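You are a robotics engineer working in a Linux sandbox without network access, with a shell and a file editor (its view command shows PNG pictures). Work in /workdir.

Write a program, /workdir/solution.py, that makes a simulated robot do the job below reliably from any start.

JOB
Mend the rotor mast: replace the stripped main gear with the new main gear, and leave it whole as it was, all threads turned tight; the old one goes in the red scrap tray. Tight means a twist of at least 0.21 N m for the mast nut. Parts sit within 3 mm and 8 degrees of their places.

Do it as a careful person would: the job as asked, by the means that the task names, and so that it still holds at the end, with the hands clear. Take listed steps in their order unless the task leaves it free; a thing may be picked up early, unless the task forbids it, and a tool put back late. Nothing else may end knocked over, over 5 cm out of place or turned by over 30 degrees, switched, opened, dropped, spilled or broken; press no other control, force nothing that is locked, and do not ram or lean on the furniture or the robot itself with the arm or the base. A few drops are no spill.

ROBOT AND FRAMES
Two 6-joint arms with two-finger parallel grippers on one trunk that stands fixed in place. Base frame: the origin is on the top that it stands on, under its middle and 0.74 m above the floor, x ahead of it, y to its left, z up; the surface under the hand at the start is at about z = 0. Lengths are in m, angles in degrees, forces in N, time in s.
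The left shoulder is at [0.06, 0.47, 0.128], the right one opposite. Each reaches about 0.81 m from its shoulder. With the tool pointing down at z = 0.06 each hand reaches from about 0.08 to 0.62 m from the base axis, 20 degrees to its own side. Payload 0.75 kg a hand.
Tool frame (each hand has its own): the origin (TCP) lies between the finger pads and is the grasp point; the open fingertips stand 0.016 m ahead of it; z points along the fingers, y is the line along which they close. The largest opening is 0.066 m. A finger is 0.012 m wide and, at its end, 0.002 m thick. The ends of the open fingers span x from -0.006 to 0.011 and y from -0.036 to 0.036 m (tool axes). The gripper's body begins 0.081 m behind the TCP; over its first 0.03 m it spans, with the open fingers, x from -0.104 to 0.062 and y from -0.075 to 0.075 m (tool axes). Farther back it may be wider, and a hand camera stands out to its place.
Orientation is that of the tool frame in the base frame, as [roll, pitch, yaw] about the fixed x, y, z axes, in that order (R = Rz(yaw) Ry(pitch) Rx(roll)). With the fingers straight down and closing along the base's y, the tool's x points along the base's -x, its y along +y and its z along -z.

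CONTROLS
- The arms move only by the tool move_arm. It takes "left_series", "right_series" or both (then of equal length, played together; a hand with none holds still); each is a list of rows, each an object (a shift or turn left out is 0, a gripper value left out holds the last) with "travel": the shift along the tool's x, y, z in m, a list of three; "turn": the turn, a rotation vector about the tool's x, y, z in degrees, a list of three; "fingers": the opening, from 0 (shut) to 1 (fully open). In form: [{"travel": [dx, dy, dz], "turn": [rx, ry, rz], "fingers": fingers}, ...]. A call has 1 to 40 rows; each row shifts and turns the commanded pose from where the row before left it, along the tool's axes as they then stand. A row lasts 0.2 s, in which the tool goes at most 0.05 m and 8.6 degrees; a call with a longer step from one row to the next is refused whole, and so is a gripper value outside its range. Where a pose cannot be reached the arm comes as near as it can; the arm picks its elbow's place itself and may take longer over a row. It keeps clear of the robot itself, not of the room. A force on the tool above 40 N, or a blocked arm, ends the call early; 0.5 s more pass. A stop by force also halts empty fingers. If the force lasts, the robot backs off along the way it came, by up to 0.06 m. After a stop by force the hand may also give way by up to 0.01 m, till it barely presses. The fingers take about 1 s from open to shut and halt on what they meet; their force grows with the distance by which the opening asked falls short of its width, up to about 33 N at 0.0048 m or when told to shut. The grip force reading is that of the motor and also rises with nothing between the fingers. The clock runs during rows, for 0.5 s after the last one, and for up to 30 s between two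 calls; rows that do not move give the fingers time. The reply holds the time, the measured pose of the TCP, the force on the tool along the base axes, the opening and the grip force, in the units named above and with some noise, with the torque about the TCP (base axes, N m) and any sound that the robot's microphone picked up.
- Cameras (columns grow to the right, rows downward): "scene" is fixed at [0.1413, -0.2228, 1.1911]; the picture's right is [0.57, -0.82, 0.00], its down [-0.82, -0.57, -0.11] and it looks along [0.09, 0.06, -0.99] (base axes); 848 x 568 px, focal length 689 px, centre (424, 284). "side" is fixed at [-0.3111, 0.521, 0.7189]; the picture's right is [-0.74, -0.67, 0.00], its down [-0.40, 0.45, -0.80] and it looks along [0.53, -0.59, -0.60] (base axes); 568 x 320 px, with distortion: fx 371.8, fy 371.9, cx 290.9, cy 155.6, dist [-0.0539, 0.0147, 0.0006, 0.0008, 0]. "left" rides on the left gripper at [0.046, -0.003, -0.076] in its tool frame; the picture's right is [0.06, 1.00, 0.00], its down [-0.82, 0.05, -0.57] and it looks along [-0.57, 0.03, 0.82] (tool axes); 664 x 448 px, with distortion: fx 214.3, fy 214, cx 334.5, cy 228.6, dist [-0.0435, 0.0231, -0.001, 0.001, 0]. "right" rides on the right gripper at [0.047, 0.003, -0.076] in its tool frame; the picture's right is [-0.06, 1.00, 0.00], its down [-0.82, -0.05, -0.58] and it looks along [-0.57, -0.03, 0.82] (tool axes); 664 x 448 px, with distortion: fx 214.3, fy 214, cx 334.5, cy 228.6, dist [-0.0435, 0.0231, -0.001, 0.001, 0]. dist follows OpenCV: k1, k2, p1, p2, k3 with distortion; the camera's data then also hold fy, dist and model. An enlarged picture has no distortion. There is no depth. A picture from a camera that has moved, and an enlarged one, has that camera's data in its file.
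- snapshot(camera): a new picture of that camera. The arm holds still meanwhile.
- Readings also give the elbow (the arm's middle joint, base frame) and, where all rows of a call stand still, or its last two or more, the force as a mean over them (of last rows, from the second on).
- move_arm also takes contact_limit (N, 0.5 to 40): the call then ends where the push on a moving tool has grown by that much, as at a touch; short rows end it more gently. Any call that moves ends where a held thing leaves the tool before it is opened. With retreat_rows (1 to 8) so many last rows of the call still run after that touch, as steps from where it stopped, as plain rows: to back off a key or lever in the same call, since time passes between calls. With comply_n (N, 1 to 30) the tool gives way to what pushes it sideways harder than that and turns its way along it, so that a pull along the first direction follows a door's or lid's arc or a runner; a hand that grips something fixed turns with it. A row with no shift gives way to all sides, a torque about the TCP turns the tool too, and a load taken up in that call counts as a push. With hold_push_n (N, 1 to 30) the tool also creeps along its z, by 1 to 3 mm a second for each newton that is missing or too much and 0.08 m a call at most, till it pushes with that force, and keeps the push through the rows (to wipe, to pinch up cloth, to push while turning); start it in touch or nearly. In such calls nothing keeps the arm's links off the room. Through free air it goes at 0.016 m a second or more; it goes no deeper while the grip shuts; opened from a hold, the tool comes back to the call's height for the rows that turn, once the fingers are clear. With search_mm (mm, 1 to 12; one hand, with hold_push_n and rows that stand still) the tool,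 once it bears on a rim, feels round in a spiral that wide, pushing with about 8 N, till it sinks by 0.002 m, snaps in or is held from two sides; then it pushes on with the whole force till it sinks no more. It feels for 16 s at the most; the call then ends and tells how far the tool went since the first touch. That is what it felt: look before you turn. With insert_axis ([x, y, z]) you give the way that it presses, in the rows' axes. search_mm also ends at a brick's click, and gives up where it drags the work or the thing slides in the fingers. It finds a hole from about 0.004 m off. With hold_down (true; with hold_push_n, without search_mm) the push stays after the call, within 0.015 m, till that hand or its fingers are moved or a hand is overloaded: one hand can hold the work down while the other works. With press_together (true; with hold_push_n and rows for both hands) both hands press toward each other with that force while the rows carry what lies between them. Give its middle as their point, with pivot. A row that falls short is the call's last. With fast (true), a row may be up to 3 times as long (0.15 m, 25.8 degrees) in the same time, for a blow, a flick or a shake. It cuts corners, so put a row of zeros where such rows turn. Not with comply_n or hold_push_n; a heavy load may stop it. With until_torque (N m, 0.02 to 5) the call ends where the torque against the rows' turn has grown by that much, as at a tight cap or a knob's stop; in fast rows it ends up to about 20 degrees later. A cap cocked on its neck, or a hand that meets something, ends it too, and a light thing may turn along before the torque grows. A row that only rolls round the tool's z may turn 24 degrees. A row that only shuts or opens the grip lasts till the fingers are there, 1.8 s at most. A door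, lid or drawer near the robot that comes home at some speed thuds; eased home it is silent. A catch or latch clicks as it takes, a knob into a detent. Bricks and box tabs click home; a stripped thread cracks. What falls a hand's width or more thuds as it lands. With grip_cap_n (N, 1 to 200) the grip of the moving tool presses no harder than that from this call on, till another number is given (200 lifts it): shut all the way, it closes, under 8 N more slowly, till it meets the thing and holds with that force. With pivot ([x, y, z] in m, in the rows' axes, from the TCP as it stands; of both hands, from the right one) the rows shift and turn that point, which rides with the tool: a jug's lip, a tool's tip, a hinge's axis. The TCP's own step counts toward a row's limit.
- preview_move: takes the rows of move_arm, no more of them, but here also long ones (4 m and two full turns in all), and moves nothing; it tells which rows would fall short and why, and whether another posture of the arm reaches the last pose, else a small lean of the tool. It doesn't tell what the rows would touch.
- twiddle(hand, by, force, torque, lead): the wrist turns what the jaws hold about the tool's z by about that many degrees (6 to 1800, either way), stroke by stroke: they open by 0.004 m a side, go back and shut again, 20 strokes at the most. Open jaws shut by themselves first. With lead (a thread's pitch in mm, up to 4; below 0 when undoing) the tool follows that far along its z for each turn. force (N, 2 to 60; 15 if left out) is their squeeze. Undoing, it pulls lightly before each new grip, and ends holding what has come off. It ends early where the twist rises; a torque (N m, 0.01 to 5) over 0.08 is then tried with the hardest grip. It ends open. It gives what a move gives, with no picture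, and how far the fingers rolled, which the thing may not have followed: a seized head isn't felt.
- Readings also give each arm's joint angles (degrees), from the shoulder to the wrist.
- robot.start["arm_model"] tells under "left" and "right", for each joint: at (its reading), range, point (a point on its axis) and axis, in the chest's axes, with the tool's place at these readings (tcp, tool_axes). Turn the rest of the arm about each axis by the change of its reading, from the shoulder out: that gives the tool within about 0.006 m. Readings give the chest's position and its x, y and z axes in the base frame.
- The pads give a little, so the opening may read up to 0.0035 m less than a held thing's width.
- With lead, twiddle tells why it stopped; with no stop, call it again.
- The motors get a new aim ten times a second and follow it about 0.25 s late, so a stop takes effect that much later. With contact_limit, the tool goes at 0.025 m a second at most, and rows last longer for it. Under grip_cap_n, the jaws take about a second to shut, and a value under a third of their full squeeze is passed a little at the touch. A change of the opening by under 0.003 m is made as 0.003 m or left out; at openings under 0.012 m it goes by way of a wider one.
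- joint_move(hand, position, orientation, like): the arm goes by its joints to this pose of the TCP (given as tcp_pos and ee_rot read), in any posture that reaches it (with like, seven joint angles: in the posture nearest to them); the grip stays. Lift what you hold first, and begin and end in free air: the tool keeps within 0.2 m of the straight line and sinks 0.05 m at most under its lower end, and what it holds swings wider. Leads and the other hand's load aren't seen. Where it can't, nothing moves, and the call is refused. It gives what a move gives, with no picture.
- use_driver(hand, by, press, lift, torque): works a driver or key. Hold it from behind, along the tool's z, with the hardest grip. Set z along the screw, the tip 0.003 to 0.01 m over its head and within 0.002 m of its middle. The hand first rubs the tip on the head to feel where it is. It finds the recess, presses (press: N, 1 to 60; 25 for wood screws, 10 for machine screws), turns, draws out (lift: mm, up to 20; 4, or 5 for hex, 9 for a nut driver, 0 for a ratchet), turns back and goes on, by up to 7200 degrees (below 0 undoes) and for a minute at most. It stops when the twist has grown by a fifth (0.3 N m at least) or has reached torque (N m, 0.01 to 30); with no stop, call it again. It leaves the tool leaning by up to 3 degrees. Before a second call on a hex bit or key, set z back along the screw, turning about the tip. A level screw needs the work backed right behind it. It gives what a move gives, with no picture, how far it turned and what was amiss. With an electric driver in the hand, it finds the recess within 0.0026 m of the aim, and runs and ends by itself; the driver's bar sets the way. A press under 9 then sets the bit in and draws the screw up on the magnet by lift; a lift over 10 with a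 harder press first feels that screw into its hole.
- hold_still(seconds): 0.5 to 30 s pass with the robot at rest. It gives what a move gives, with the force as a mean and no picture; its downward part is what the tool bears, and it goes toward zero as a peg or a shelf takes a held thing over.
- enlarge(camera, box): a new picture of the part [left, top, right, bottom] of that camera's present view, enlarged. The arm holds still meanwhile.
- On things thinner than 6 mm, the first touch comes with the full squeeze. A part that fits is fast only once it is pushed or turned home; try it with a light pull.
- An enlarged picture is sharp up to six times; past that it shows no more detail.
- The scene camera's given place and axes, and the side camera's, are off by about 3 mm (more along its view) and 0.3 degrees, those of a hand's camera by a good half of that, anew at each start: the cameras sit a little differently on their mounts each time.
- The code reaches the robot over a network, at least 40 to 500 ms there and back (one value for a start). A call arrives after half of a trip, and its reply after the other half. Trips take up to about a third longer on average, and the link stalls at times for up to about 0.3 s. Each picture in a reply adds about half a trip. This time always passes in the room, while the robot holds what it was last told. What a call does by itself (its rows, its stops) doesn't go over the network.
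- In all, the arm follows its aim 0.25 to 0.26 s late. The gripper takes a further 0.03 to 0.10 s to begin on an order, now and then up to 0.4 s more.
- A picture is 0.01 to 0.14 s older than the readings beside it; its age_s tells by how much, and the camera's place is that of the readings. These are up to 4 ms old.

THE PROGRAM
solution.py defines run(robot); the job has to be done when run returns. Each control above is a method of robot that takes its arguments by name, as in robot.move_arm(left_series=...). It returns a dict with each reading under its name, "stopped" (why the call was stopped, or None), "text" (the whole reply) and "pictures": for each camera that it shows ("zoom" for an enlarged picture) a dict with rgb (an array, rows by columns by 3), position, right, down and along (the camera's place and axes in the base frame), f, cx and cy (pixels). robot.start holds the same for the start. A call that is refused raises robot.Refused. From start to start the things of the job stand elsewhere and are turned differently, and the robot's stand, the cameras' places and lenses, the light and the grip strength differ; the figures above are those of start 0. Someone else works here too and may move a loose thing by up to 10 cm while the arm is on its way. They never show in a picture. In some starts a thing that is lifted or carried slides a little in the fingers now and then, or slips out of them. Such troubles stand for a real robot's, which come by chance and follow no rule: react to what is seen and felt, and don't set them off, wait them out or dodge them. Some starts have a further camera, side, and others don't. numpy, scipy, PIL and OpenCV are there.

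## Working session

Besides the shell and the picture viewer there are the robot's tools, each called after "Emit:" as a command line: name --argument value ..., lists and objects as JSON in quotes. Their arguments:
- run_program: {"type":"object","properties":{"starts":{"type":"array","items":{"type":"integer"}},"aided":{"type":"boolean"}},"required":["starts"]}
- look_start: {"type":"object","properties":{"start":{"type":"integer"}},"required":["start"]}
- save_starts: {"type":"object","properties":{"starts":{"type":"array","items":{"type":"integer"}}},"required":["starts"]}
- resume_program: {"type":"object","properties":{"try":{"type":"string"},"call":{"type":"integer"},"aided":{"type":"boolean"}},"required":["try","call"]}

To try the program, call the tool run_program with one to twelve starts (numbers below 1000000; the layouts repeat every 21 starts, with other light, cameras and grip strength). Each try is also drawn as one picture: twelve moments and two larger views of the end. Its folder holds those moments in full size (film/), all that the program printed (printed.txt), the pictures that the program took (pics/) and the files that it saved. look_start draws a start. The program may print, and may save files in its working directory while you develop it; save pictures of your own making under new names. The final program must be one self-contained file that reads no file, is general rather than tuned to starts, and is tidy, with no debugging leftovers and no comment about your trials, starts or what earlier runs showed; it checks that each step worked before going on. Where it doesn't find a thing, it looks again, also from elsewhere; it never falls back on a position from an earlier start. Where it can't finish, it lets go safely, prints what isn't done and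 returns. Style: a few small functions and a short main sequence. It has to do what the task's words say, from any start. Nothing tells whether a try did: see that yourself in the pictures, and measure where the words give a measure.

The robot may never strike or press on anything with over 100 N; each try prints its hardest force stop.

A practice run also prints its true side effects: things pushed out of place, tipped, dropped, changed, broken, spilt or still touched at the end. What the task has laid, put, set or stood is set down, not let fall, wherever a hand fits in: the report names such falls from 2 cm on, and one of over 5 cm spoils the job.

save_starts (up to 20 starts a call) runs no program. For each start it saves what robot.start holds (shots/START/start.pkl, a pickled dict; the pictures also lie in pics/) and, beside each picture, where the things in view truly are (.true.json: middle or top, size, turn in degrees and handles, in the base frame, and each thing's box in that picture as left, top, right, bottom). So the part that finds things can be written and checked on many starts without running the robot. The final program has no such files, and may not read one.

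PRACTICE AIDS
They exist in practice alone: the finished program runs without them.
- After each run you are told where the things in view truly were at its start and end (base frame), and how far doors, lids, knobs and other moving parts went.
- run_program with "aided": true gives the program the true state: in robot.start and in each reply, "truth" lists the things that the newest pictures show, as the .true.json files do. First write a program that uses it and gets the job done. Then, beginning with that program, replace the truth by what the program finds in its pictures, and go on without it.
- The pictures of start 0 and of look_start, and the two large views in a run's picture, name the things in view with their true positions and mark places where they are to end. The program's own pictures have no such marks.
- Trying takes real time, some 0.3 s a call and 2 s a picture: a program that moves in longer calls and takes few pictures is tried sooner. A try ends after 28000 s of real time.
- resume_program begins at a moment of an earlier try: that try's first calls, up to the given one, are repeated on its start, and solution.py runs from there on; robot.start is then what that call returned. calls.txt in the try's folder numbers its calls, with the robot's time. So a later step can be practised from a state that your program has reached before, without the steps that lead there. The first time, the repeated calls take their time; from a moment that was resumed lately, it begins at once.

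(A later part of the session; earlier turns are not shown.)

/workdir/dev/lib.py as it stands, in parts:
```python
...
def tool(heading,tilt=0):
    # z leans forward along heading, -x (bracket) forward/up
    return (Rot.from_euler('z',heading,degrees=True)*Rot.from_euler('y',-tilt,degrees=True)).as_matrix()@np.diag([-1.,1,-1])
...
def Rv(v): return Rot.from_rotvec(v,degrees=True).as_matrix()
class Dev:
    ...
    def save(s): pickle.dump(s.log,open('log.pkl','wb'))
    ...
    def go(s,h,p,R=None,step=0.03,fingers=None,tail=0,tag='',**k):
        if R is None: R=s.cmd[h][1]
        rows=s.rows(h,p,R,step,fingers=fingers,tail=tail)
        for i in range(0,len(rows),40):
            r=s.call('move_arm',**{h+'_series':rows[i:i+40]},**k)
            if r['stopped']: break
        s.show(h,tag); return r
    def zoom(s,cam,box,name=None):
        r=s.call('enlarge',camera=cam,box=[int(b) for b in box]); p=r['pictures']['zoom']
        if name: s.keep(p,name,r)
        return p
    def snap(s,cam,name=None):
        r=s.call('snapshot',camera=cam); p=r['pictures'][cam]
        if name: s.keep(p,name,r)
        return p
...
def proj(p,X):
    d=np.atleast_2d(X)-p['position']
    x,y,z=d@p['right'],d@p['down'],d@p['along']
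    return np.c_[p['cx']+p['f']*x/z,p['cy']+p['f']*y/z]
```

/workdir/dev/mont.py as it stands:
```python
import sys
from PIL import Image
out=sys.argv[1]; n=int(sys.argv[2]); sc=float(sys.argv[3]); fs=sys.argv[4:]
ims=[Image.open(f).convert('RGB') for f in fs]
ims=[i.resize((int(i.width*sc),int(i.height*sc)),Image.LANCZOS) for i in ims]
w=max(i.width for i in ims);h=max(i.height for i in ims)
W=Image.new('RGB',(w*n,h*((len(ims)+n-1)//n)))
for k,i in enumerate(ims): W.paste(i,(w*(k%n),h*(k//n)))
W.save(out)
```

View /workdir/dev/b.png

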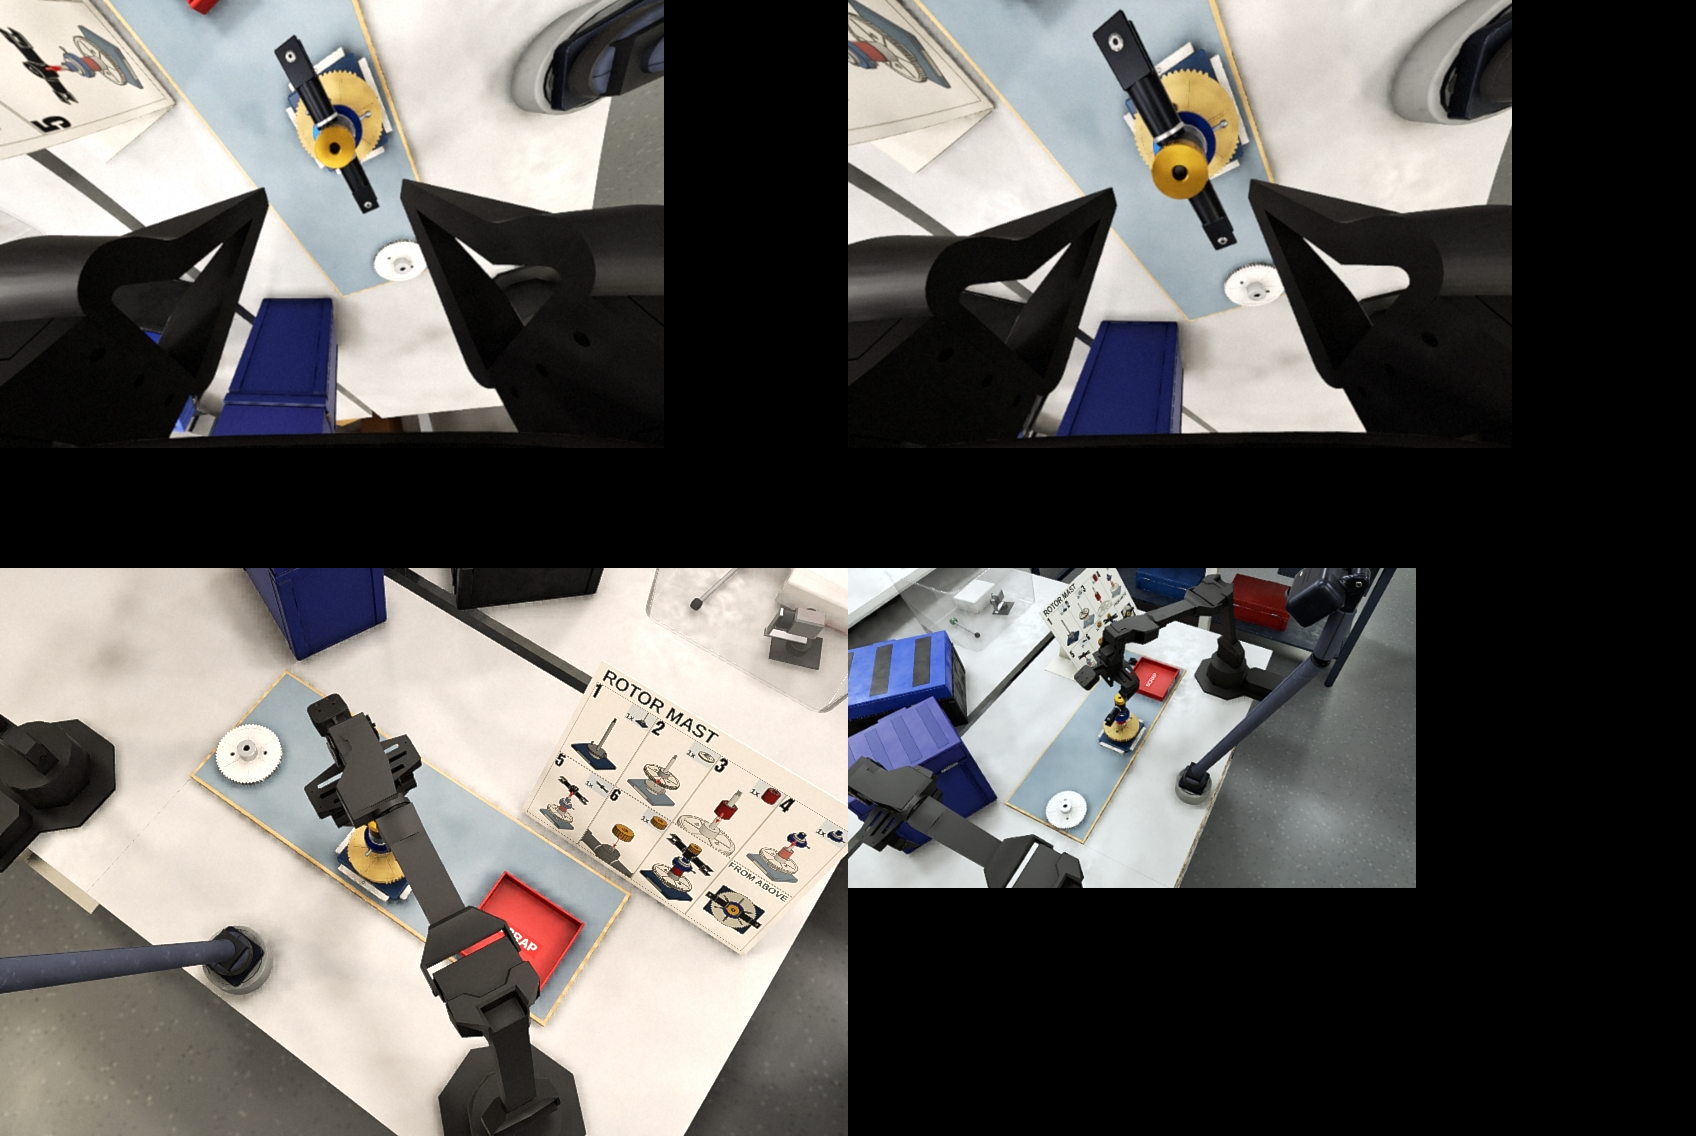

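```bash
cd /workdir; cat >> dev/lib.py <<'E'
def fk(m,q,chest=np.array([0,0,0.128])):
    R=np.eye(3); t=np.zeros(3); ax=[];pt=[]
    for a,p,q0,qi in zip(m['axis'],m['point'],m['at'],q):
        a=np.array(a);p=np.array(p)
        ax.append(R@a); pt.append(R@p+t+chest)
        if not a.any(): continue
        Q=Rv(a/np.linalg.norm(a)*(qi-q0))
        t=t+R@(p-Q@p); R=R@Q
    P=R@np.array(m['tcp'])+t+chest
    J=np.array([np.r_[np.cross(a,P-p),a] for a,p in zip(ax,pt)]).T
    return P,R@np.array(m['tool_axes']).T,J
E
cat > dev/an1.py <<'E'
from lib import *
m=pickle.load(open('../shots/1/start.pkl','rb'))['arm_model']['right']
L=pickle.load(open('../runs/004_start1/log.pkl','rb'))
for i,(n,k,r,t) in enumerate(L):
    if 'right_tcp_pos' not in r: continue
    q=r['right_joint angles']; P,R,J=fk(m,q)
    tau=J.T@np.r_[r['right_wrist_force'],r['right_moment']]
    print(i+1,np.array(q)[[0,1,3,4,5,6]],np.round(tau[[0,1,3,4,5,6]],2),np.round((P-r['right_tcp_pos'])*1000,1), r['right_tcp_pos'])
E
cd dev; python3 an1.py
```

```text
1 [ 37.3  -5.1  79.9   0.1 105.8  37.1] [ 0.09  0.09 -0.14  0.07 -0.06  0.04] [-0.2  0.3 -0.3] [0.3146, -0.2761, 0.3113]
2 [ 37.3  -5.1  79.9   0.1 105.8  37.1] [-0.4   0.19 -0.11 -0.26 -0.11 -0.01] [-0.3  0.2 -0.3] [0.3147, -0.276, 0.3113]
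3 [ 61.6  18.8  54.4  -0.2 107.   -0.1] [-0.21  1.18  2.66 -0.12  1.7   0.04] [-0.2 -0.  -0.8] [0.2699, -0.0836, 0.2805]
4 [ 61.6  18.9  54.2  -0.2 107.   -0.2] [-0.11  0.49  2.22 -0.08  1.7   0.01] [ 0.3 -0.1 -0.6] [0.2697, -0.0829, 0.2806]
5 [ 61.7  18.9  54.1  -0.2 107.   -0.2] [ 0.01  0.49  1.75 -0.02  1.27  0.03] [-0.2  0.1 -0.4] [0.2697, -0.0826, 0.2809]
6 [ 61.7  19.1  53.9  -0.2 107.1  -0.3] [0.06 1.18 2.55 0.02 1.57 0.05] [ 0.  -0.2 -0.1] [0.2697, -0.0818, 0.28]
7 [ 61.7  19.3  53.6  -0.2 107.2  -0.4] [-0.15  0.86  2.45 -0.07  1.71  0.06] [ 0.2  0.1 -0.6] [0.2699, -0.0814, 0.2805]
8 [ 61.7  19.6  53.   -0.2 107.4  -0.5] [0.13 1.12 2.67 0.04 1.78 0.05] [-0.1  0.2 -0.2] [0.2708, -0.0804, 0.2808]
9 [ 61.5  19.7  52.7  -0.2 107.6  -0.7] [-0.28  1.44  2.79 -0.15  1.7   0.04] [-0.1 -0.  -0. ] [0.2722, -0.0808, 0.2813]
10 [ 61.4  19.9  52.6  -0.2 107.6  -0.8] [ 0.09  0.68  2.36  0.02  1.78 -0.01] [-0.3  0.1 -0.5] [0.2734, -0.0807, 0.2807]
11 [ 61.2  20.   52.4  -0.2 107.6  -0.9] [0.08 1.08 2.63 0.03 1.8  0.03] [ 0.6 -0.2  0.4] [0.2742, -0.0805, 0.2801]
12 [ 61.2  20.   52.4  -0.2 107.6  -0.9] [-0.37  0.71  1.71 -0.2   1.15  0.02] [ 0.4 -0.3  0.2] [0.2744, -0.0804, 0.2803]
13 [ 61.2  20.1  52.3  -0.2 107.6  -0.9] [ 0.04  0.36  0.62 -0.02  0.37  0.04] [ 0.6 -0.  -0.2] [0.2744, -0.0803, 0.2804]
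14 [ 61.2  20.1  52.3  -0.2 107.6  -0.9] [ 0.18  0.07  0.17  0.05  0.11 -0.03] [ 0.6 -0.  -0.1] [0.2744, -0.0803, 0.2803]
15 [ 61.3  20.1  52.3  -0.2 107.6  -0.9] [-0.01 -0.45 -0.5  -0.01 -0.19  0.01] [ 0.2  0.2 -0. ] [0.2742, -0.0802, 0.2802]
16 [ 61.4  20.1  52.5  -0.2 107.6  -0.8] [ 0.47 -0.76 -1.51  0.15 -0.88 -0.03] [-0.   0.5 -0.1] [0.2735, -0.0804, 0.2793]
17 [ 61.5  20.1  52.6  -0.2 107.6  -0.7] [-0.03 -1.07 -1.86 -0.02 -1.03 -0.02] [ 0.3 -0.  -0.3] [0.2724, -0.0797, 0.279]
18 [ 61.7  20.1  52.7  -0.2 107.6  -0.6] [ 0.15 -0.63 -1.15  0.04 -0.68 -0.02] [-0.1  0.  -0.6] [0.2714, -0.0792, 0.2788]
19 [ 61.7  20.1  52.7  -0.2 107.6  -0.5] [ 0.04  1.15  1.82  0.02  0.98 -0.02] [ 0.3 -0.2 -0.5] [0.271, -0.079, 0.2787]
20 [ 61.8  20.1  52.2  -0.1 107.7  -0.5] [-0.04  1.1   2.54 -0.01  1.69 -0.02] [-0.3  0.4 -0. ] [0.2709, -0.0785, 0.2807]
21 [ 61.9  20.1  52.   -0.1 107.8  -0.4] [ 0.11  1.06  2.69  0.02  1.84 -0.01] [-0.3  0.4  0.7] [0.2702, -0.0781, 0.281]
22 [ 62.   20.5  51.6  -0.1 107.9  -0.2] [-0.32  0.87  2.57 -0.14  1.87  0.  ] [-0.1 -0.   0.2] [0.27, -0.076, 0.2804]
23 [ 62.1  20.7  51.3  -0.1 108.1  -0.1] [-0.4   1.17  2.75 -0.2   1.89 -0.01] [-0.3  0.1 -0.3] [0.2697, -0.0754, 0.2808]
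24 [ 62.1  20.7  51.2  -0.1 108.1  -0.1] [-0.33  1.32  2.29 -0.14  1.31  0.01] [-0.1  0.1 -0. ] [0.2696, -0.0753, 0.281]
25 [ 62.1  20.7  51.2  -0.1 108.1  -0.1] [0.08 0.51 1.49 0.02 1.06 0.  ] [-0.2  0.1 -0.1] [0.2697, -0.0753, 0.2811]
26 [ 62.1  20.7  51.4  -0.1 108.   -0.2] [-0.18 -1.31 -1.74 -0.09 -0.82  0.05] [-0.2  0.  -0. ] [0.2697, -0.0752, 0.28]
27 [ 62.   20.7  51.7  -0.1 108.   -0.2] [ 0.38 -0.89 -1.77  0.17 -1.06  0.01] [-0.1 -0.2  0.1] [0.27, -0.0758, 0.2784]
28 [ 62.   20.7  52.2  -0.1 107.7  -0.2] [-0.23 -0.52 -1.79 -0.08 -1.34  0.03] [-0.4  0.   0.4] [0.2703, -0.076, 0.2756]
29 [ 61.9  20.7  52.6  -0.2 107.6  -0.2] [-0.19 -1.06 -2.14 -0.01 -1.28 -0.02] [ 0.5 -0.3  0. ] [0.2702, -0.0766, 0.274]
30 [ 61.9  20.7  52.7  -0.2 107.5  -0.2] [ 0.11  0.07 -0.89  0.11 -0.95  0.03] [ 0.5 -0.  -0.2] [0.2703, -0.0767, 0.2737]
31 [ 61.9  20.7  52.7  -0.2 107.6  -0.2] [-0.21  1.18  1.31 -0.05  0.45  0.01] [ 0.4 -0.1 -0.4] [0.2702, -0.077, 0.2739]
32 [ 61.9  20.7  52.5  -0.2 107.9  -0.2] [ 0.08  1.49  2.14  0.1   1.04 -0.02] [ 0.3 -0.  -0.4] [0.27, -0.0776, 0.2749]
33 [ 61.9  20.7  52.4  -0.2 108.1  -0.2] [0.01 1.32 1.87 0.03 0.89 0.  ] [-0.  -0.2 -0.5] [0.2701, -0.0779, 0.2755]
34 [ 61.9  20.7  52.1  -0.2 108.3  -0.3] [0.1  1.35 2.14 0.12 1.14 0.02] [ 0.3 -0.1 -0.3] [0.2697, -0.0781, 0.2768]
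35 [ 61.9  20.7  51.9  -0.2 108.6  -0.3] [ 0.08  1.81  2.25  0.06  0.95 -0.01] [ 0.  -0.1 -0.8] [0.2697, -0.0786, 0.2783]
36 [ 61.9  20.6  51.6  -0.2 108.7  -0.3] [-0.15  0.37  0.84 -0.03  0.57 -0.01] [ 0.1 -0.3  0.4] [0.2696, -0.0785, 0.2794]
37 [ 61.9  20.6  51.6  -0.2 108.6  -0.3] [ 0.04  0.02 -0.42  0.04 -0.35  0.01] [ 0.3 -0.1  0.2] [0.2696, -0.0784, 0.2796]
38 [ 61.9  20.6  51.6  -0.2 108.5  -0.3] [ 0.07  0.22 -0.54  0.08 -0.58  0.01] [ 0.1 -0.3 -0. ] [0.2699, -0.0779, 0.2798]
39 [ 61.9  20.6  51.9  -0.2 108.1  -0.3] [ 0.11 -0.49 -1.72  0.08 -1.25 -0.02] [-0.2 -0.1 -0. ] [0.2706, -0.0773, 0.2783]
40 [ 61.9  20.6  52.2  -0.2 107.8  -0.3] [-0.14 -0.97 -1.91 -0.03 -1.17  0.02] [0.  0.1 0.2] [0.2706, -0.0771, 0.2766]
41 [ 61.9  20.6  52.3  -0.2 107.7  -0.3] [ 0.1  -1.21 -2.1   0.08 -1.17 -0.02] [0.  0.  0.1] [0.2707, -0.0769, 0.2762]
43 [62.  19.1 65.9 -0.3 96.7 -0.3] [ 0.19  0.01 -2.26  0.1  -1.86 -0.01] [-0.3 -0.2  0.1] [0.2713, -0.0753, 0.2183]
```

```bash
cd /workdir; cat > solution.py <<'E'
import sys; sys.path.insert(0,'/workdir/dev')
from lib import *
M=np.array([0.27,-0.08,0])
def box(p,X,w,h=None):
    u,v=proj(p,X)[0]; h=h or w*448/664
    u=np.clip(u,w/2,664-w/2); v=np.clip(v,h/2,448-h/2)
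    return [u-w/2,v-h/2,u+w/2,v+h/2]
def run(robot):
    d=Dev(robot); h='right'
    def views(h,name,zs,w=160):
        p=d.snap(h,name)
        for z in zs: d.zoom(h,box(p,M+[0,0,z],w),f'{name}_z{int(z*1000)}')
    d.go('left',[0.30,0.30,0.30],tool(-40))
    d.go('left',[0.30,0.16,0.22],tool(-90,55))
    d.go(h,[0.27,-0.08,0.26],tool(62)); views(h,'a',[0.03,0.17],200)
    d.snap('left','la'); d.zoom('left',[222,100,442,330],'la_z')
    d.go(h,[0.27,-0.08,0.26],tool(0)); views(h,'b',[0.03,0.17],200)
    d.snap('left','lb'); d.zoom('left',[222,100,442,330],'lb_z')
    d.go(h,[0.27,-0.08,0.26],tool(90)); views(h,'c',[0.03],200)
    d.go(h,[0.19,-0.15,0.26],tool(40,50)); views(h,'d',[0.03,0.15],200)
    d.go(h,[0.19,-0.15,0.15],tool(40,55)); views(h,'e',[0.03,0.09,0.15],160)
    d.go(h,[0.19,-0.15,0.09],tool(40,55)); views(h,'f',[0.03,0.09,0.15],160)
    d.snap('side','side')
    d.go(h,[0.19,-0.15,0.26],tool(40,50))
    d.go(h,[0.28,-0.28,0.30],tool(40,0))
    h='left'
    d.go(h,[0.284,0.22,0.2],tool(-50,0)); p=d.snap(h,'g'); d.zoom(h,box(p,[0.284,0.22,0.024],180),'g_z')
    d.go(h,[0.284,0.22,0.1],tool(-50,0)); p=d.snap(h,'h'); d.zoom(h,box(p,[0.284,0.22,0.024],250),'h_z')
    d.go(h,[0.284,0.22,0.1],tool(-50,45)); p=d.snap(h,'i'); d.zoom(h,box(p,[0.284,0.22,0.024],250),'i_z')
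    d.go(h,[0.24,0.27,0.06],tool(-50,45)); p=d.snap(h,'j'); d.zoom(h,box(p,[0.284,0.22,0.024],220),'j_z')
    d.go(h,[0.24,0.27,0.26],tool(-50,45))
    d.go(h,[0.26,-0.03,0.26],tool(-69,45)); views(h,'k',[0.03,0.15],200)
    d.go(h,[0.24,0.27,0.26],tool(-50,45))
    p=d.snap('scene','s'); u,v=proj(p,M+[0,0,0.05])[0]
    d.zoom('scene',[u-75,v-50,u+75,v+50],'s_z')
    u,v=proj(p,[0.284,0.22,0.024])[0]
    d.zoom('scene',[u-75,v-50,u+75,v+50],'s_g')
    d.save()
E
```

```text
(no output)
```

Emit:
run_program --starts '[1]' --aided true

```text
start 1: the program ran to its end; ended at 71 s after 55 calls; force stops 0; side effects: none; picture: runs/005_start1/film.png
truly, at the start (base frame, m): main gear middle [0.284, 0.22, 0.024], turned 128.0 degrees; bearing block middle [0.27, -0.08, 0.088], turned -90.0 degrees; swashplate middle [0.266, -0.08, 0.12], turned -90.0 degrees; rotor head middle [0.27, -0.08, 0.152], turned -90.0 degrees; mast nut middle [0.27, -0.08, 0.174], turned -90.0 degrees; stripped main gear middle [0.27, -0.08, 0.06], turned -90.0 degrees; red scrap tray inside top [0.285, -0.33, 0.014], turned -90.0 degrees; blue tool box lid middle [0.623, 0.355, 0.27], turned to -0.0 degrees (shut 0.0, open 100.0); scrap tray middle [0.285, -0.33, 0.023], turned -90.0 degrees; blue tool box middle [0.631, 0.352, 0.115], turned 65.0 degrees; mast stand middle [0.27, -0.08, 0.093], turned -90.0 degrees; rotor project board middle [0.325, -0.08, 0.01], turned -90.0 degrees; rotor leaflet middle [0.568, -0.426, 0.133], turned -90.0 degrees
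truly, at the end (base frame, m): main gear middle [0.284, 0.22, 0.024], turned 128.0 degrees; bearing block middle [0.27, -0.08, 0.088], turned -90.0 degrees; swashplate middle [0.266, -0.08, 0.12], turned -90.0 degrees; rotor head middle [0.27, -0.08, 0.152], turned -90.0 degrees; mast nut middle [0.27, -0.08, 0.174], turned -90.0 degrees; stripped main gear middle [0.27, -0.08, 0.06], turned -90.0 degrees; red scrap tray inside top [0.285, -0.33, 0.014], turned -90.0 degrees; scrap tray middle [0.285, -0.33, 0.023], turned -90.0 degrees; mast stand middle [0.27, -0.08, 0.093], turned -90.0 degrees; rotor project board middle [0.325, -0.08, 0.01], turned -90.0 degrees; rotor leaflet middle [0.568, -0.426, 0.133], turned -90.0 degrees; blue tool box middle [0.631, 0.352, 0.115], turned 65.0 degrees; quad leaflet middle [0.114, 0.511, -0.182], turned -180.0 degrees; blue tool box lid middle [0.623, 0.355, 0.27], turned to -0.0 degrees (shut 0.0, open 100.0)
truly, parts that move: blue tool box lid turns from 0 (shut) to 100 (open) degrees: -0 at the start, -0 to -0 on the way, -0 at the end
0.2981 0.2967] err=[ 1.8 -1.9 -3.3] rot=[0.7 0.2 0.6] F=[4.4, -3.0, 3.5] M=[0.05, 0.14, 0.02] w=0.0661 g=0.0 stop=None
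[2]  t=5.2 p=[0.2991 0.1616 0.2238] err=[-0.9  1.6  3.8] rot=[ 0.7 -0.8 -0.2] F=[1.4, 1.2, 2.0] M=[0.05, 0.07, -0.11] w=0.0661 g=0.1 stop=None
[3]  t=7.9 p=[ 0.2691 -0.0829  0.26  ] err=[-0.9 -2.9  0. ] rot=[-0.3 -0.2 -0.4] F=[-3.1, -7.6, -4.8] M=[0.09, -0.04, 0.0] w=0.0661 g=0.0 stop=None
[9]  t=14.3 p=[ 0.2692 -0.0813  0.2604] err=[-0.8 -1.3  0.4] rot=[-0.2 -0.2  0.4] F=[-2.2, -4.7, -2.4] M=[-0.02, 0.03, 0.0] w=0.0661 g=0.0 stop=None
[15]  t=21.8 p=[ 0.27   -0.0797  0.2606] err=[0.  0.3 0.6] rot=[-0.1 -0.3 -0.4] F=[-1.4, -4.1, -3.3] M=[0.06, -0.12, -0.03] w=0.0661 g=0.1 stop=None
[18]  t=26.2 p=[ 0.1894 -0.1476  0.2559] err=[-0.6  2.4 -4.1] rot=[-1.1 -0.2 -0.1] F=[0.7, 5.5, 2.1] M=[0.04, 0.05, -0.01] w=0.0661 g=0.1 stop=None
[22]  t=30.3 p=[ 0.1907 -0.1498  0.1559] err=[0.7 0.2 5.9] rot=[ 0.9 -0.1 -0.4] F=[-0.1, 0.2, 2.6] M=[-0.02, 0.0, -0.11] w=0.0661 g=0.0 stop=None
[27]  t=34.9 p=[ 0.1897 -0.149   0.0954] err=[-0.3  1.   5.4] rot=[ 1.  -0.2 -0.2] F=[-0.4, 1.6, 2.8] M=[0.01, -0.06, -0.1] w=0.0661 g=0.1 stop=None
[33]  t=40.5 p=[ 0.1894 -0.1494  0.2497] err=[ -0.6   0.6 -10.3] rot=[-1.6 -0.6  0.3] F=[0.0, 0.6, -3.6] M=[0.06, -0.02, 0.07] w=0.0661 g=0.1 stop=None
[34]  t=43.0 p=[ 0.2766 -0.2803  0.2998] err=[-3.4 -0.3 -0.2] rot=[ 0.4 -0.3 -0.1] F=[-4.6, -3.1, -4.2] M=[0.03, -0.13, -0.03] w=0.0661 g=0.0 stop=None
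[35]  t=45.9 p=[0.2833 0.2218 0.1988] err=[-0.7  1.8 -1.2] rot=[ 0.2 -0.5  0. ] F=[-3.3, 4.1, -2.1] M=[-0.08, -0.03, 0.0] w=0.0661 g=0.0 stop=None
[38]  t=49.0 p=[0.2852 0.221  0.1041] err=[1.2 1.  4.1] rot=[-0.1 -0.8  0. ] F=[0.3, -0.5, 2.8] M=[0.06, 0.12, -0.01] w=0.0661 g=0.0 stop=None
[41]  t=52.7 p=[0.2851 0.219  0.096 ] err=[ 1.1 -1.  -4. ] rot=[ 1.4  0.2 -0.5] F=[3.3, -4.1, -0.1] M=[0.04, 0.04, -0.06] w=0.0661 g=0.1 stop=None
[44]  t=56.2 p=[0.2418 0.2682 0.0597] err=[ 1.8 -1.8 -0.3] rot=[1.8 0.  1.4] F=[2.9, -3.2, -0.5] M=[0.07, 0.1, -0.05] w=0.0661 g=0.1 stop=None
[47]  t=58.8 p=[0.2402 0.2682 0.0623] err=[   0.2   -1.8 -197.7] rot=[ 1.8 -0.5  0.6] F=[1.3, -4.2, -1.6] M=[-0.08, -0.08, 0.04] w=0.0661 g=0.2 stop=None
[48]  t=62.6 p=[ 0.2553 -0.0127  0.055 ] err=[  -4.7   17.3 -205. ] rot=[-1.9 -1.8  0.7] F=[-5.7, 11.2, 2.6] M=[0.05, -0.04, -0.19] w=0.0661 g=0.1 stop=None
[52]  t=68.1 p=[0.2323 0.2718 0.063 ] err=[  -7.7    1.8 -197. ] rot=[ 0.6 -0.2  0.9] F=[1.8, -4.1, -2.2] M=[-0.12, -0.07, 0.05] w=0.0661 g=0.1 stop=None
```

```bash
cd /workdir/dev; python3 -c "
from lib import *
L=pickle.load(open('../runs/005_start1/log.pkl','rb'))
for i in (43,46,47):
    n,k,r,t=L[i]; print(i+1,n,len(k['left_series']),k['left_series'][0]); print('\n'.join(l for l in r['text'].split('\n') if not l.startswith('right') and not l.startswith('chest')))
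"; cd ../runs/005_start1;  python3 ../../dev/mont.py ../../dev/b.png 3 1 la_z.png lb_z.png la.png e.png e_z150.png e_z90.png f.png f_z90.png f_z30.png
```

```text
44 move_arm 3 {'travel': [0.02512229642867231, -0.0005221916709693493, -0.006266115597031042], 'turn': [0.0, 0.0, 0.0]}
t: 56.2
left_tcp_pos: [0.2418, 0.2682, 0.0597]
left_ee_rot: [178.4, 43.6, 130.3]
left_wrist_force: [2.9, -3.2, -0.5]
left_moment: [0.07, 0.1, -0.05]
left_width: 0.0661
left_finger_force: 0.1
left_joint angles: [48.6, -24.1, 0.0, 161.8, 32.7, -1.4, -33.6]
left_elbow: [0.0151, 0.5209, 0.426]
left joints allow a turn about the tool's z of: [30.0, -150.0]
47 move_arm 7 {'travel': [-0.020203050891044218, 0.0, -0.020203050891044218], 'turn': [0.0, 0.0, 0.0]}
t: 58.8
left_tcp_pos: [0.2402, 0.2682, 0.0623]
left_ee_rot: [177.9, 43.9, 129.1]
left_wrist_force: [1.3, -4.2, -1.6]
left_moment: [-0.08, -0.08, 0.04]
left_width: 0.0661
left_finger_force: 0.2
left_joint angles: [48.5, -25.1, 0.0, 161.9, 28.2, -0.9, -30.0]
left_elbow: [0.0112, 0.525, 0.4249]
left hand out of reach, approached as far as the arm can: row 1 (row 1: the arm can't take that pose from this posture; short by 0.025 m and 0.0 degrees)
left joints allow a turn about the tool's z of: [150.0, -150.0]
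48 move_arm 11 {'travel': [-0.015599359607213769, -0.016137763094871114, 0.015599359607213776], 'turn': [1.2213662584131273, 1.472547241930587e-16, 1.2213662584131275]}
t: 62.6
left_tcp_pos: [0.2553, -0.0127, 0.055]
left_ee_rot: [178.5, 47.4, 110.6]
left_wrist_force: [-5.7, 11.2, 2.6]
left_moment: [0.05, -0.04, -0.19]
left_width: 0.0661
left_finger_force: 0.1
left_joint angles: [68.3, 18.7, 0.0, 113.8, 94.5, -0.7, -95.3]
left_elbow: [0.1171, 0.3279, 0.393]
left hand out of reach, approached as far as the arm can: row 11 (row 11: joint 4, 6 at its end (1 is at the shoulder); short by 0.009 m and 1.0 degrees)
left joints allow a turn about the tool's z of: [0.0, -350.0]
```

View /workdir/dev/b.png

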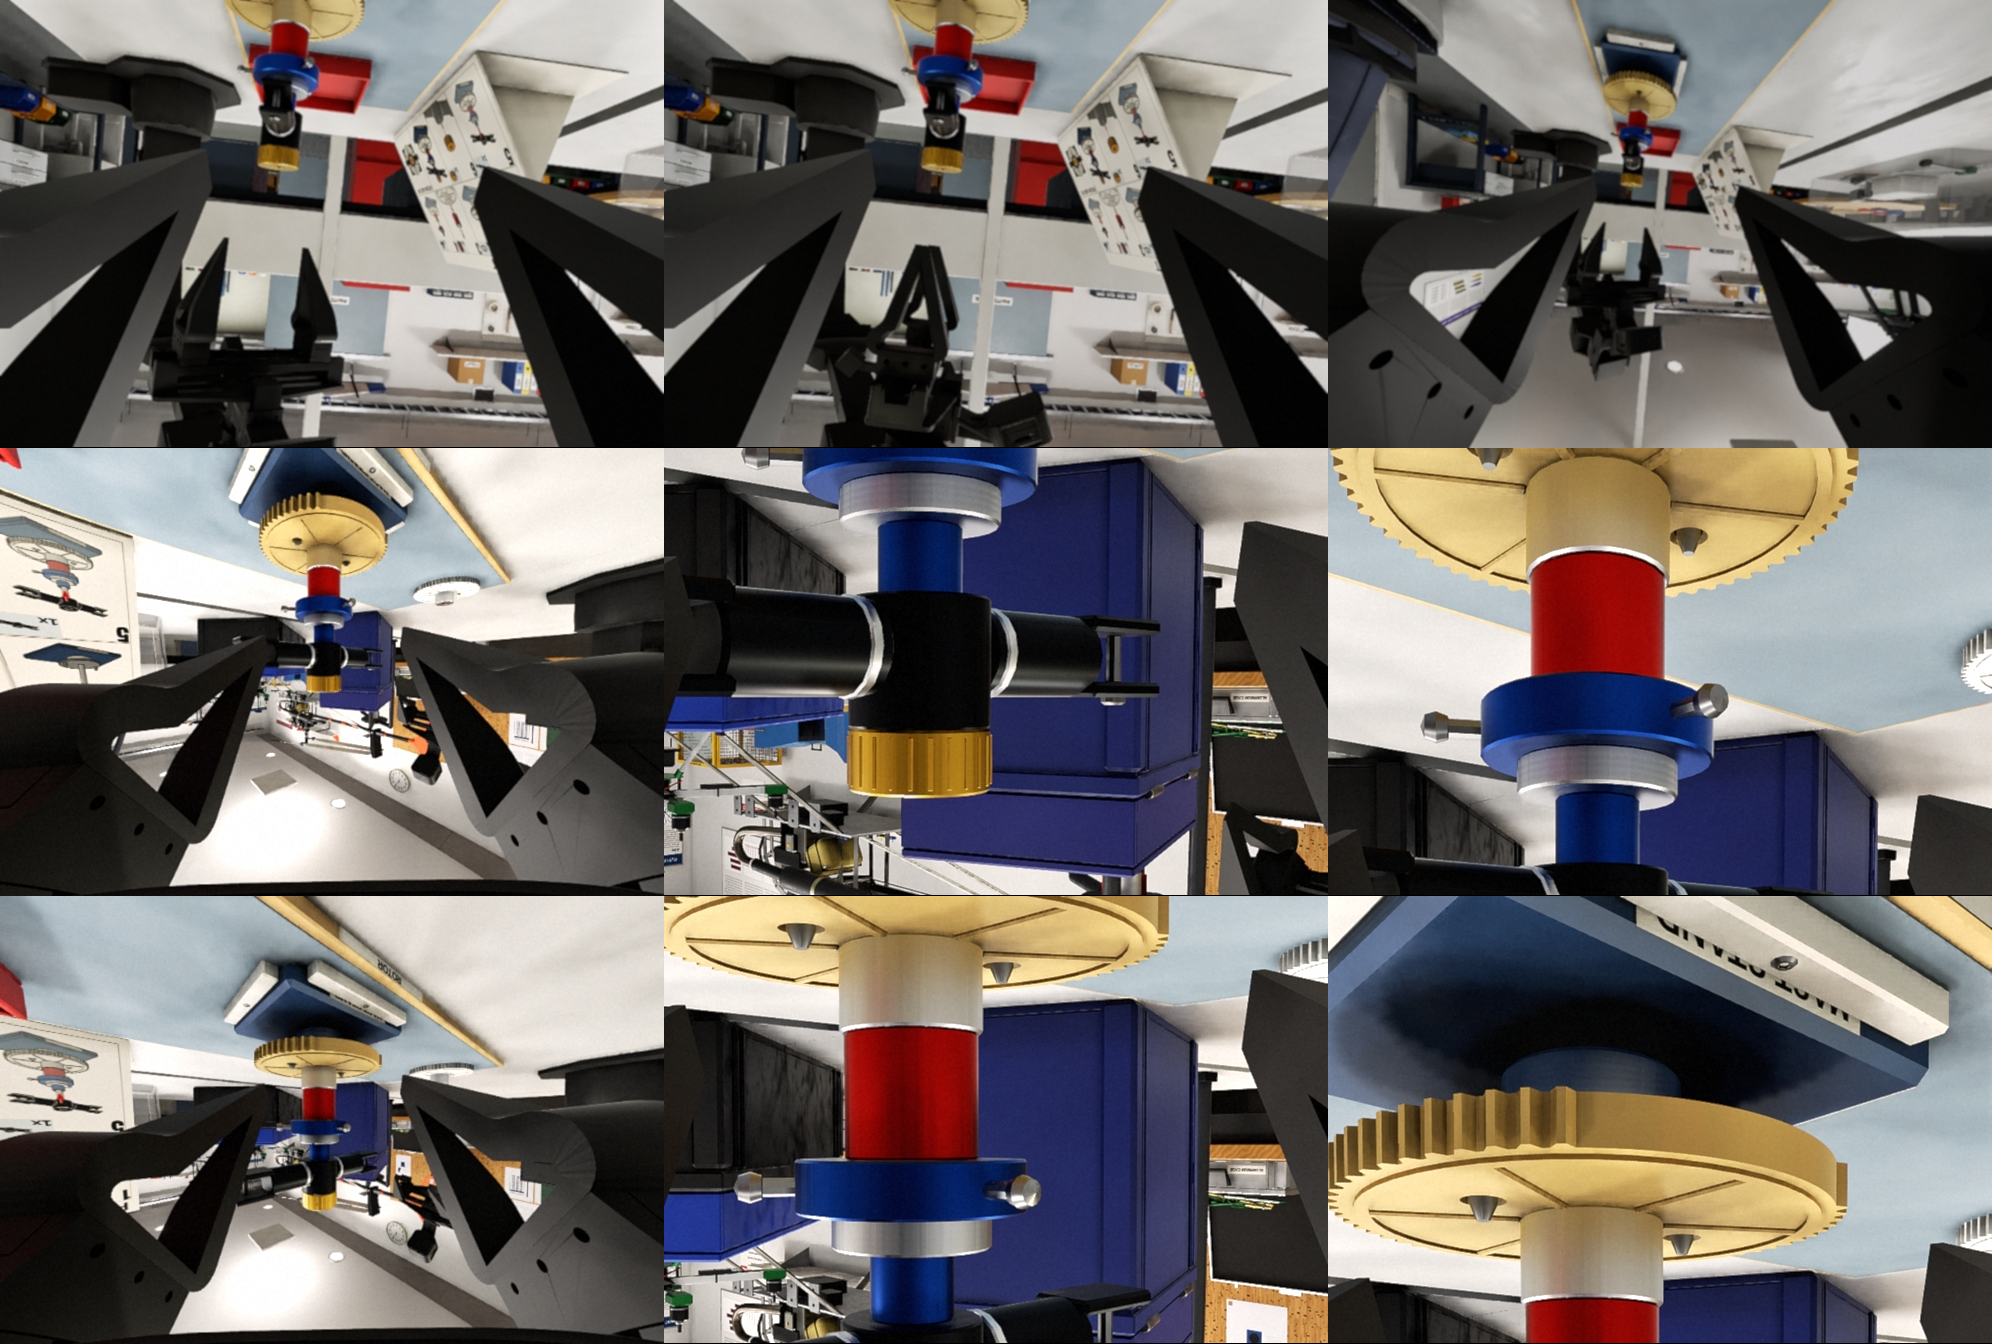

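```bash
cd /workdir/runs/005_start1;  python3 ../../dev/mont.py ../../dev/b.png 3 1 a_z30.png b.png b_z30.png c.png d.png d_z30.png h.png h_z.png i.png
```

```text
(no output)
```

View /workdir/dev/b.png

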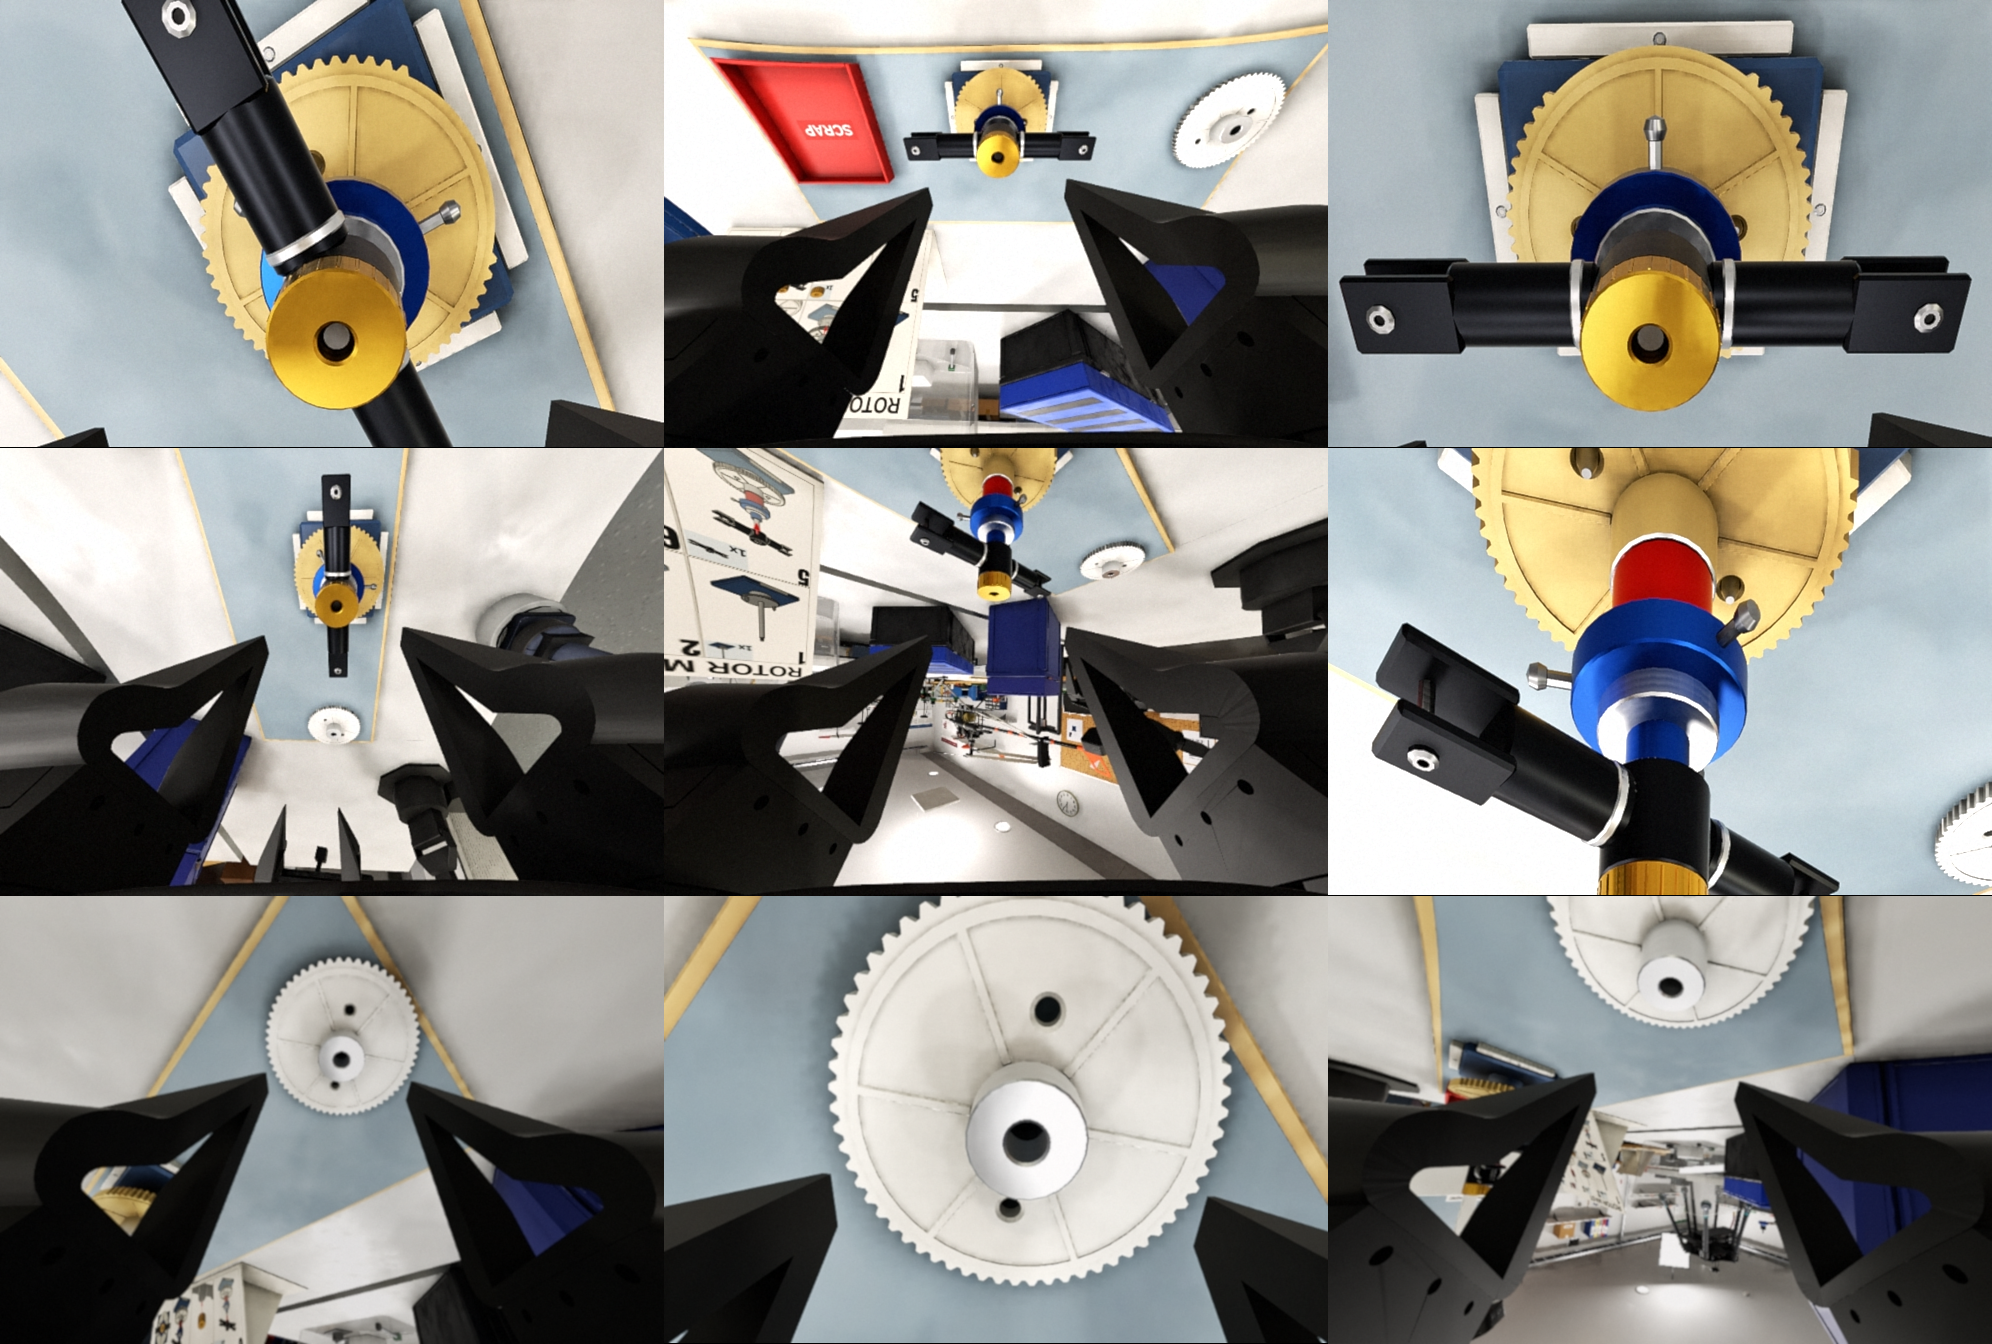

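```bash
cd /workdir/dev; cat > fit0.py <<'E'
from lib import *
import cv2
from scipy.ndimage import map_coordinates, gaussian_filter
from scipy.optimize import least_squares
def T(p=(0,0,0),R=None):
    A=np.eye(4); A[:3,3]=p
    if R is not None: A[:3,:3]=R
    return A
def ap(A,X): return X@A[:3,:3].T+A[:3,3]
inv=np.linalg.inv
class View:
    def __init__(s,p):
        s.p=p; s.rgb=p['rgb']
        R=np.c_[p['right'],p['down'],p['along']]; U,_,V=np.linalg.svd(R)
        s.pose=T(p['position'],U@V)
        s.img=gaussian_filter(np.sqrt(p['rgb'].astype(np.float32)/255)*255,(0.8,0.8,0))
        s.f=p['f']; s.h,s.w=s.rgb.shape[:2]
    def project(s,X):
        p=s.p; z=np.maximum(X[:,2],1e-3); x,y=X[:,0]/z,X[:,1]/z
        if 'dist' in p:
            k1,k2,p1,p2,k3=p['dist']; r=x*x+y*y; g=1+k1*r+k2*r*r+k3*r**3
            x,y=x*g+2*p1*x*y+p2*(r+2*x*x),y*g+p1*(r+2*y*y)+2*p2*x*y
        return np.c_[p['cx']+p['f']*x,p['cy']+p.get('fy',p['f'])*y]-0.5
def load(n):
    p,r,t=pickle.load(open(n+'.pkl','rb')); v=View(p); v.r=r; v.truth=t; v.name=n; return v
def seg(a,b,n):
    a,b=np.array(a,float),np.array(b,float); u=((np.arange(n)+.5)/n)[:,None]
    return np.c_[a+u*(b-a),np.tile((b-a)/np.linalg.norm(b-a),(n,1))]
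def ring(r,z,n=48,c=(0,0)):
    a=np.arange(n)*2*np.pi/n
    return np.c_[c[0]+r*np.cos(a),c[1]+r*np.sin(a),np.full(n,z),-np.sin(a),np.cos(a),0*a]
def rect(x0,x1,y0,y1,z,d):
    P=[(x0,y0,z),(x1,y0,z),(x1,y1,z),(x0,y1,z)]
    return np.vstack([seg(P[i],P[(i+1)%4],max(2,int(np.linalg.norm(np.subtract(P[i],P[(i+1)%4]))/d))) for i in range(4)])
def draw(v,A,E,sc=2,col=(255,0,255),im=None):
    if im is None: im=cv2.resize(v.rgb,None,fx=sc,fy=sc,interpolation=cv2.INTER_CUBIC)
    X=ap(A,E[:,:3]); uv=v.project(X[X[:,2]>0.01])
    for u in uv:
        if abs(u).max()<3000: cv2.circle(im,tuple(int(x) for x in np.round(((u+.5)*sc-.5)*16)),12,col,-1,cv2.LINE_AA,4)
    return im
E
cat > an2.py <<'E'
from fit0 import *
D='../runs/005_start1/'
B=np.vstack([rect(-0.075,0.185,-0.36,0.36,0.010,0.006),rect(-0.069,0.179,-0.354,0.354,0.010,0.006),rect(-.05,.05,-.06,.06,0.022,0.003),
 rect(-.059,-.051,-.048,.048,0.019,0.003),rect(.051,.059,-.048,.048,0.019,0.003),rect(-.04,.04,-.069,-.061,0.019,0.003),rect(-.04,.04,.061,.069,0.019,0.003),ring(0.016,0.181),ring(0.054,0.056)])
ims=[]
for n in ['b','c','s_z','e']:
    v=load(D+n); A=inv(v.pose)@T((0.27,-0.08,0)); ims.append(draw(v,A,B,1.5 if n!='s_z' else 1.17))
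W=Image.new('RGB',(996*2,672*2))
for k,i in enumerate(ims): W.paste(Image.fromarray(i),(996*(k%2),672*(k//2)))
W.save('b.png')
E
python3 an2.py
```

```text
(no output)
```

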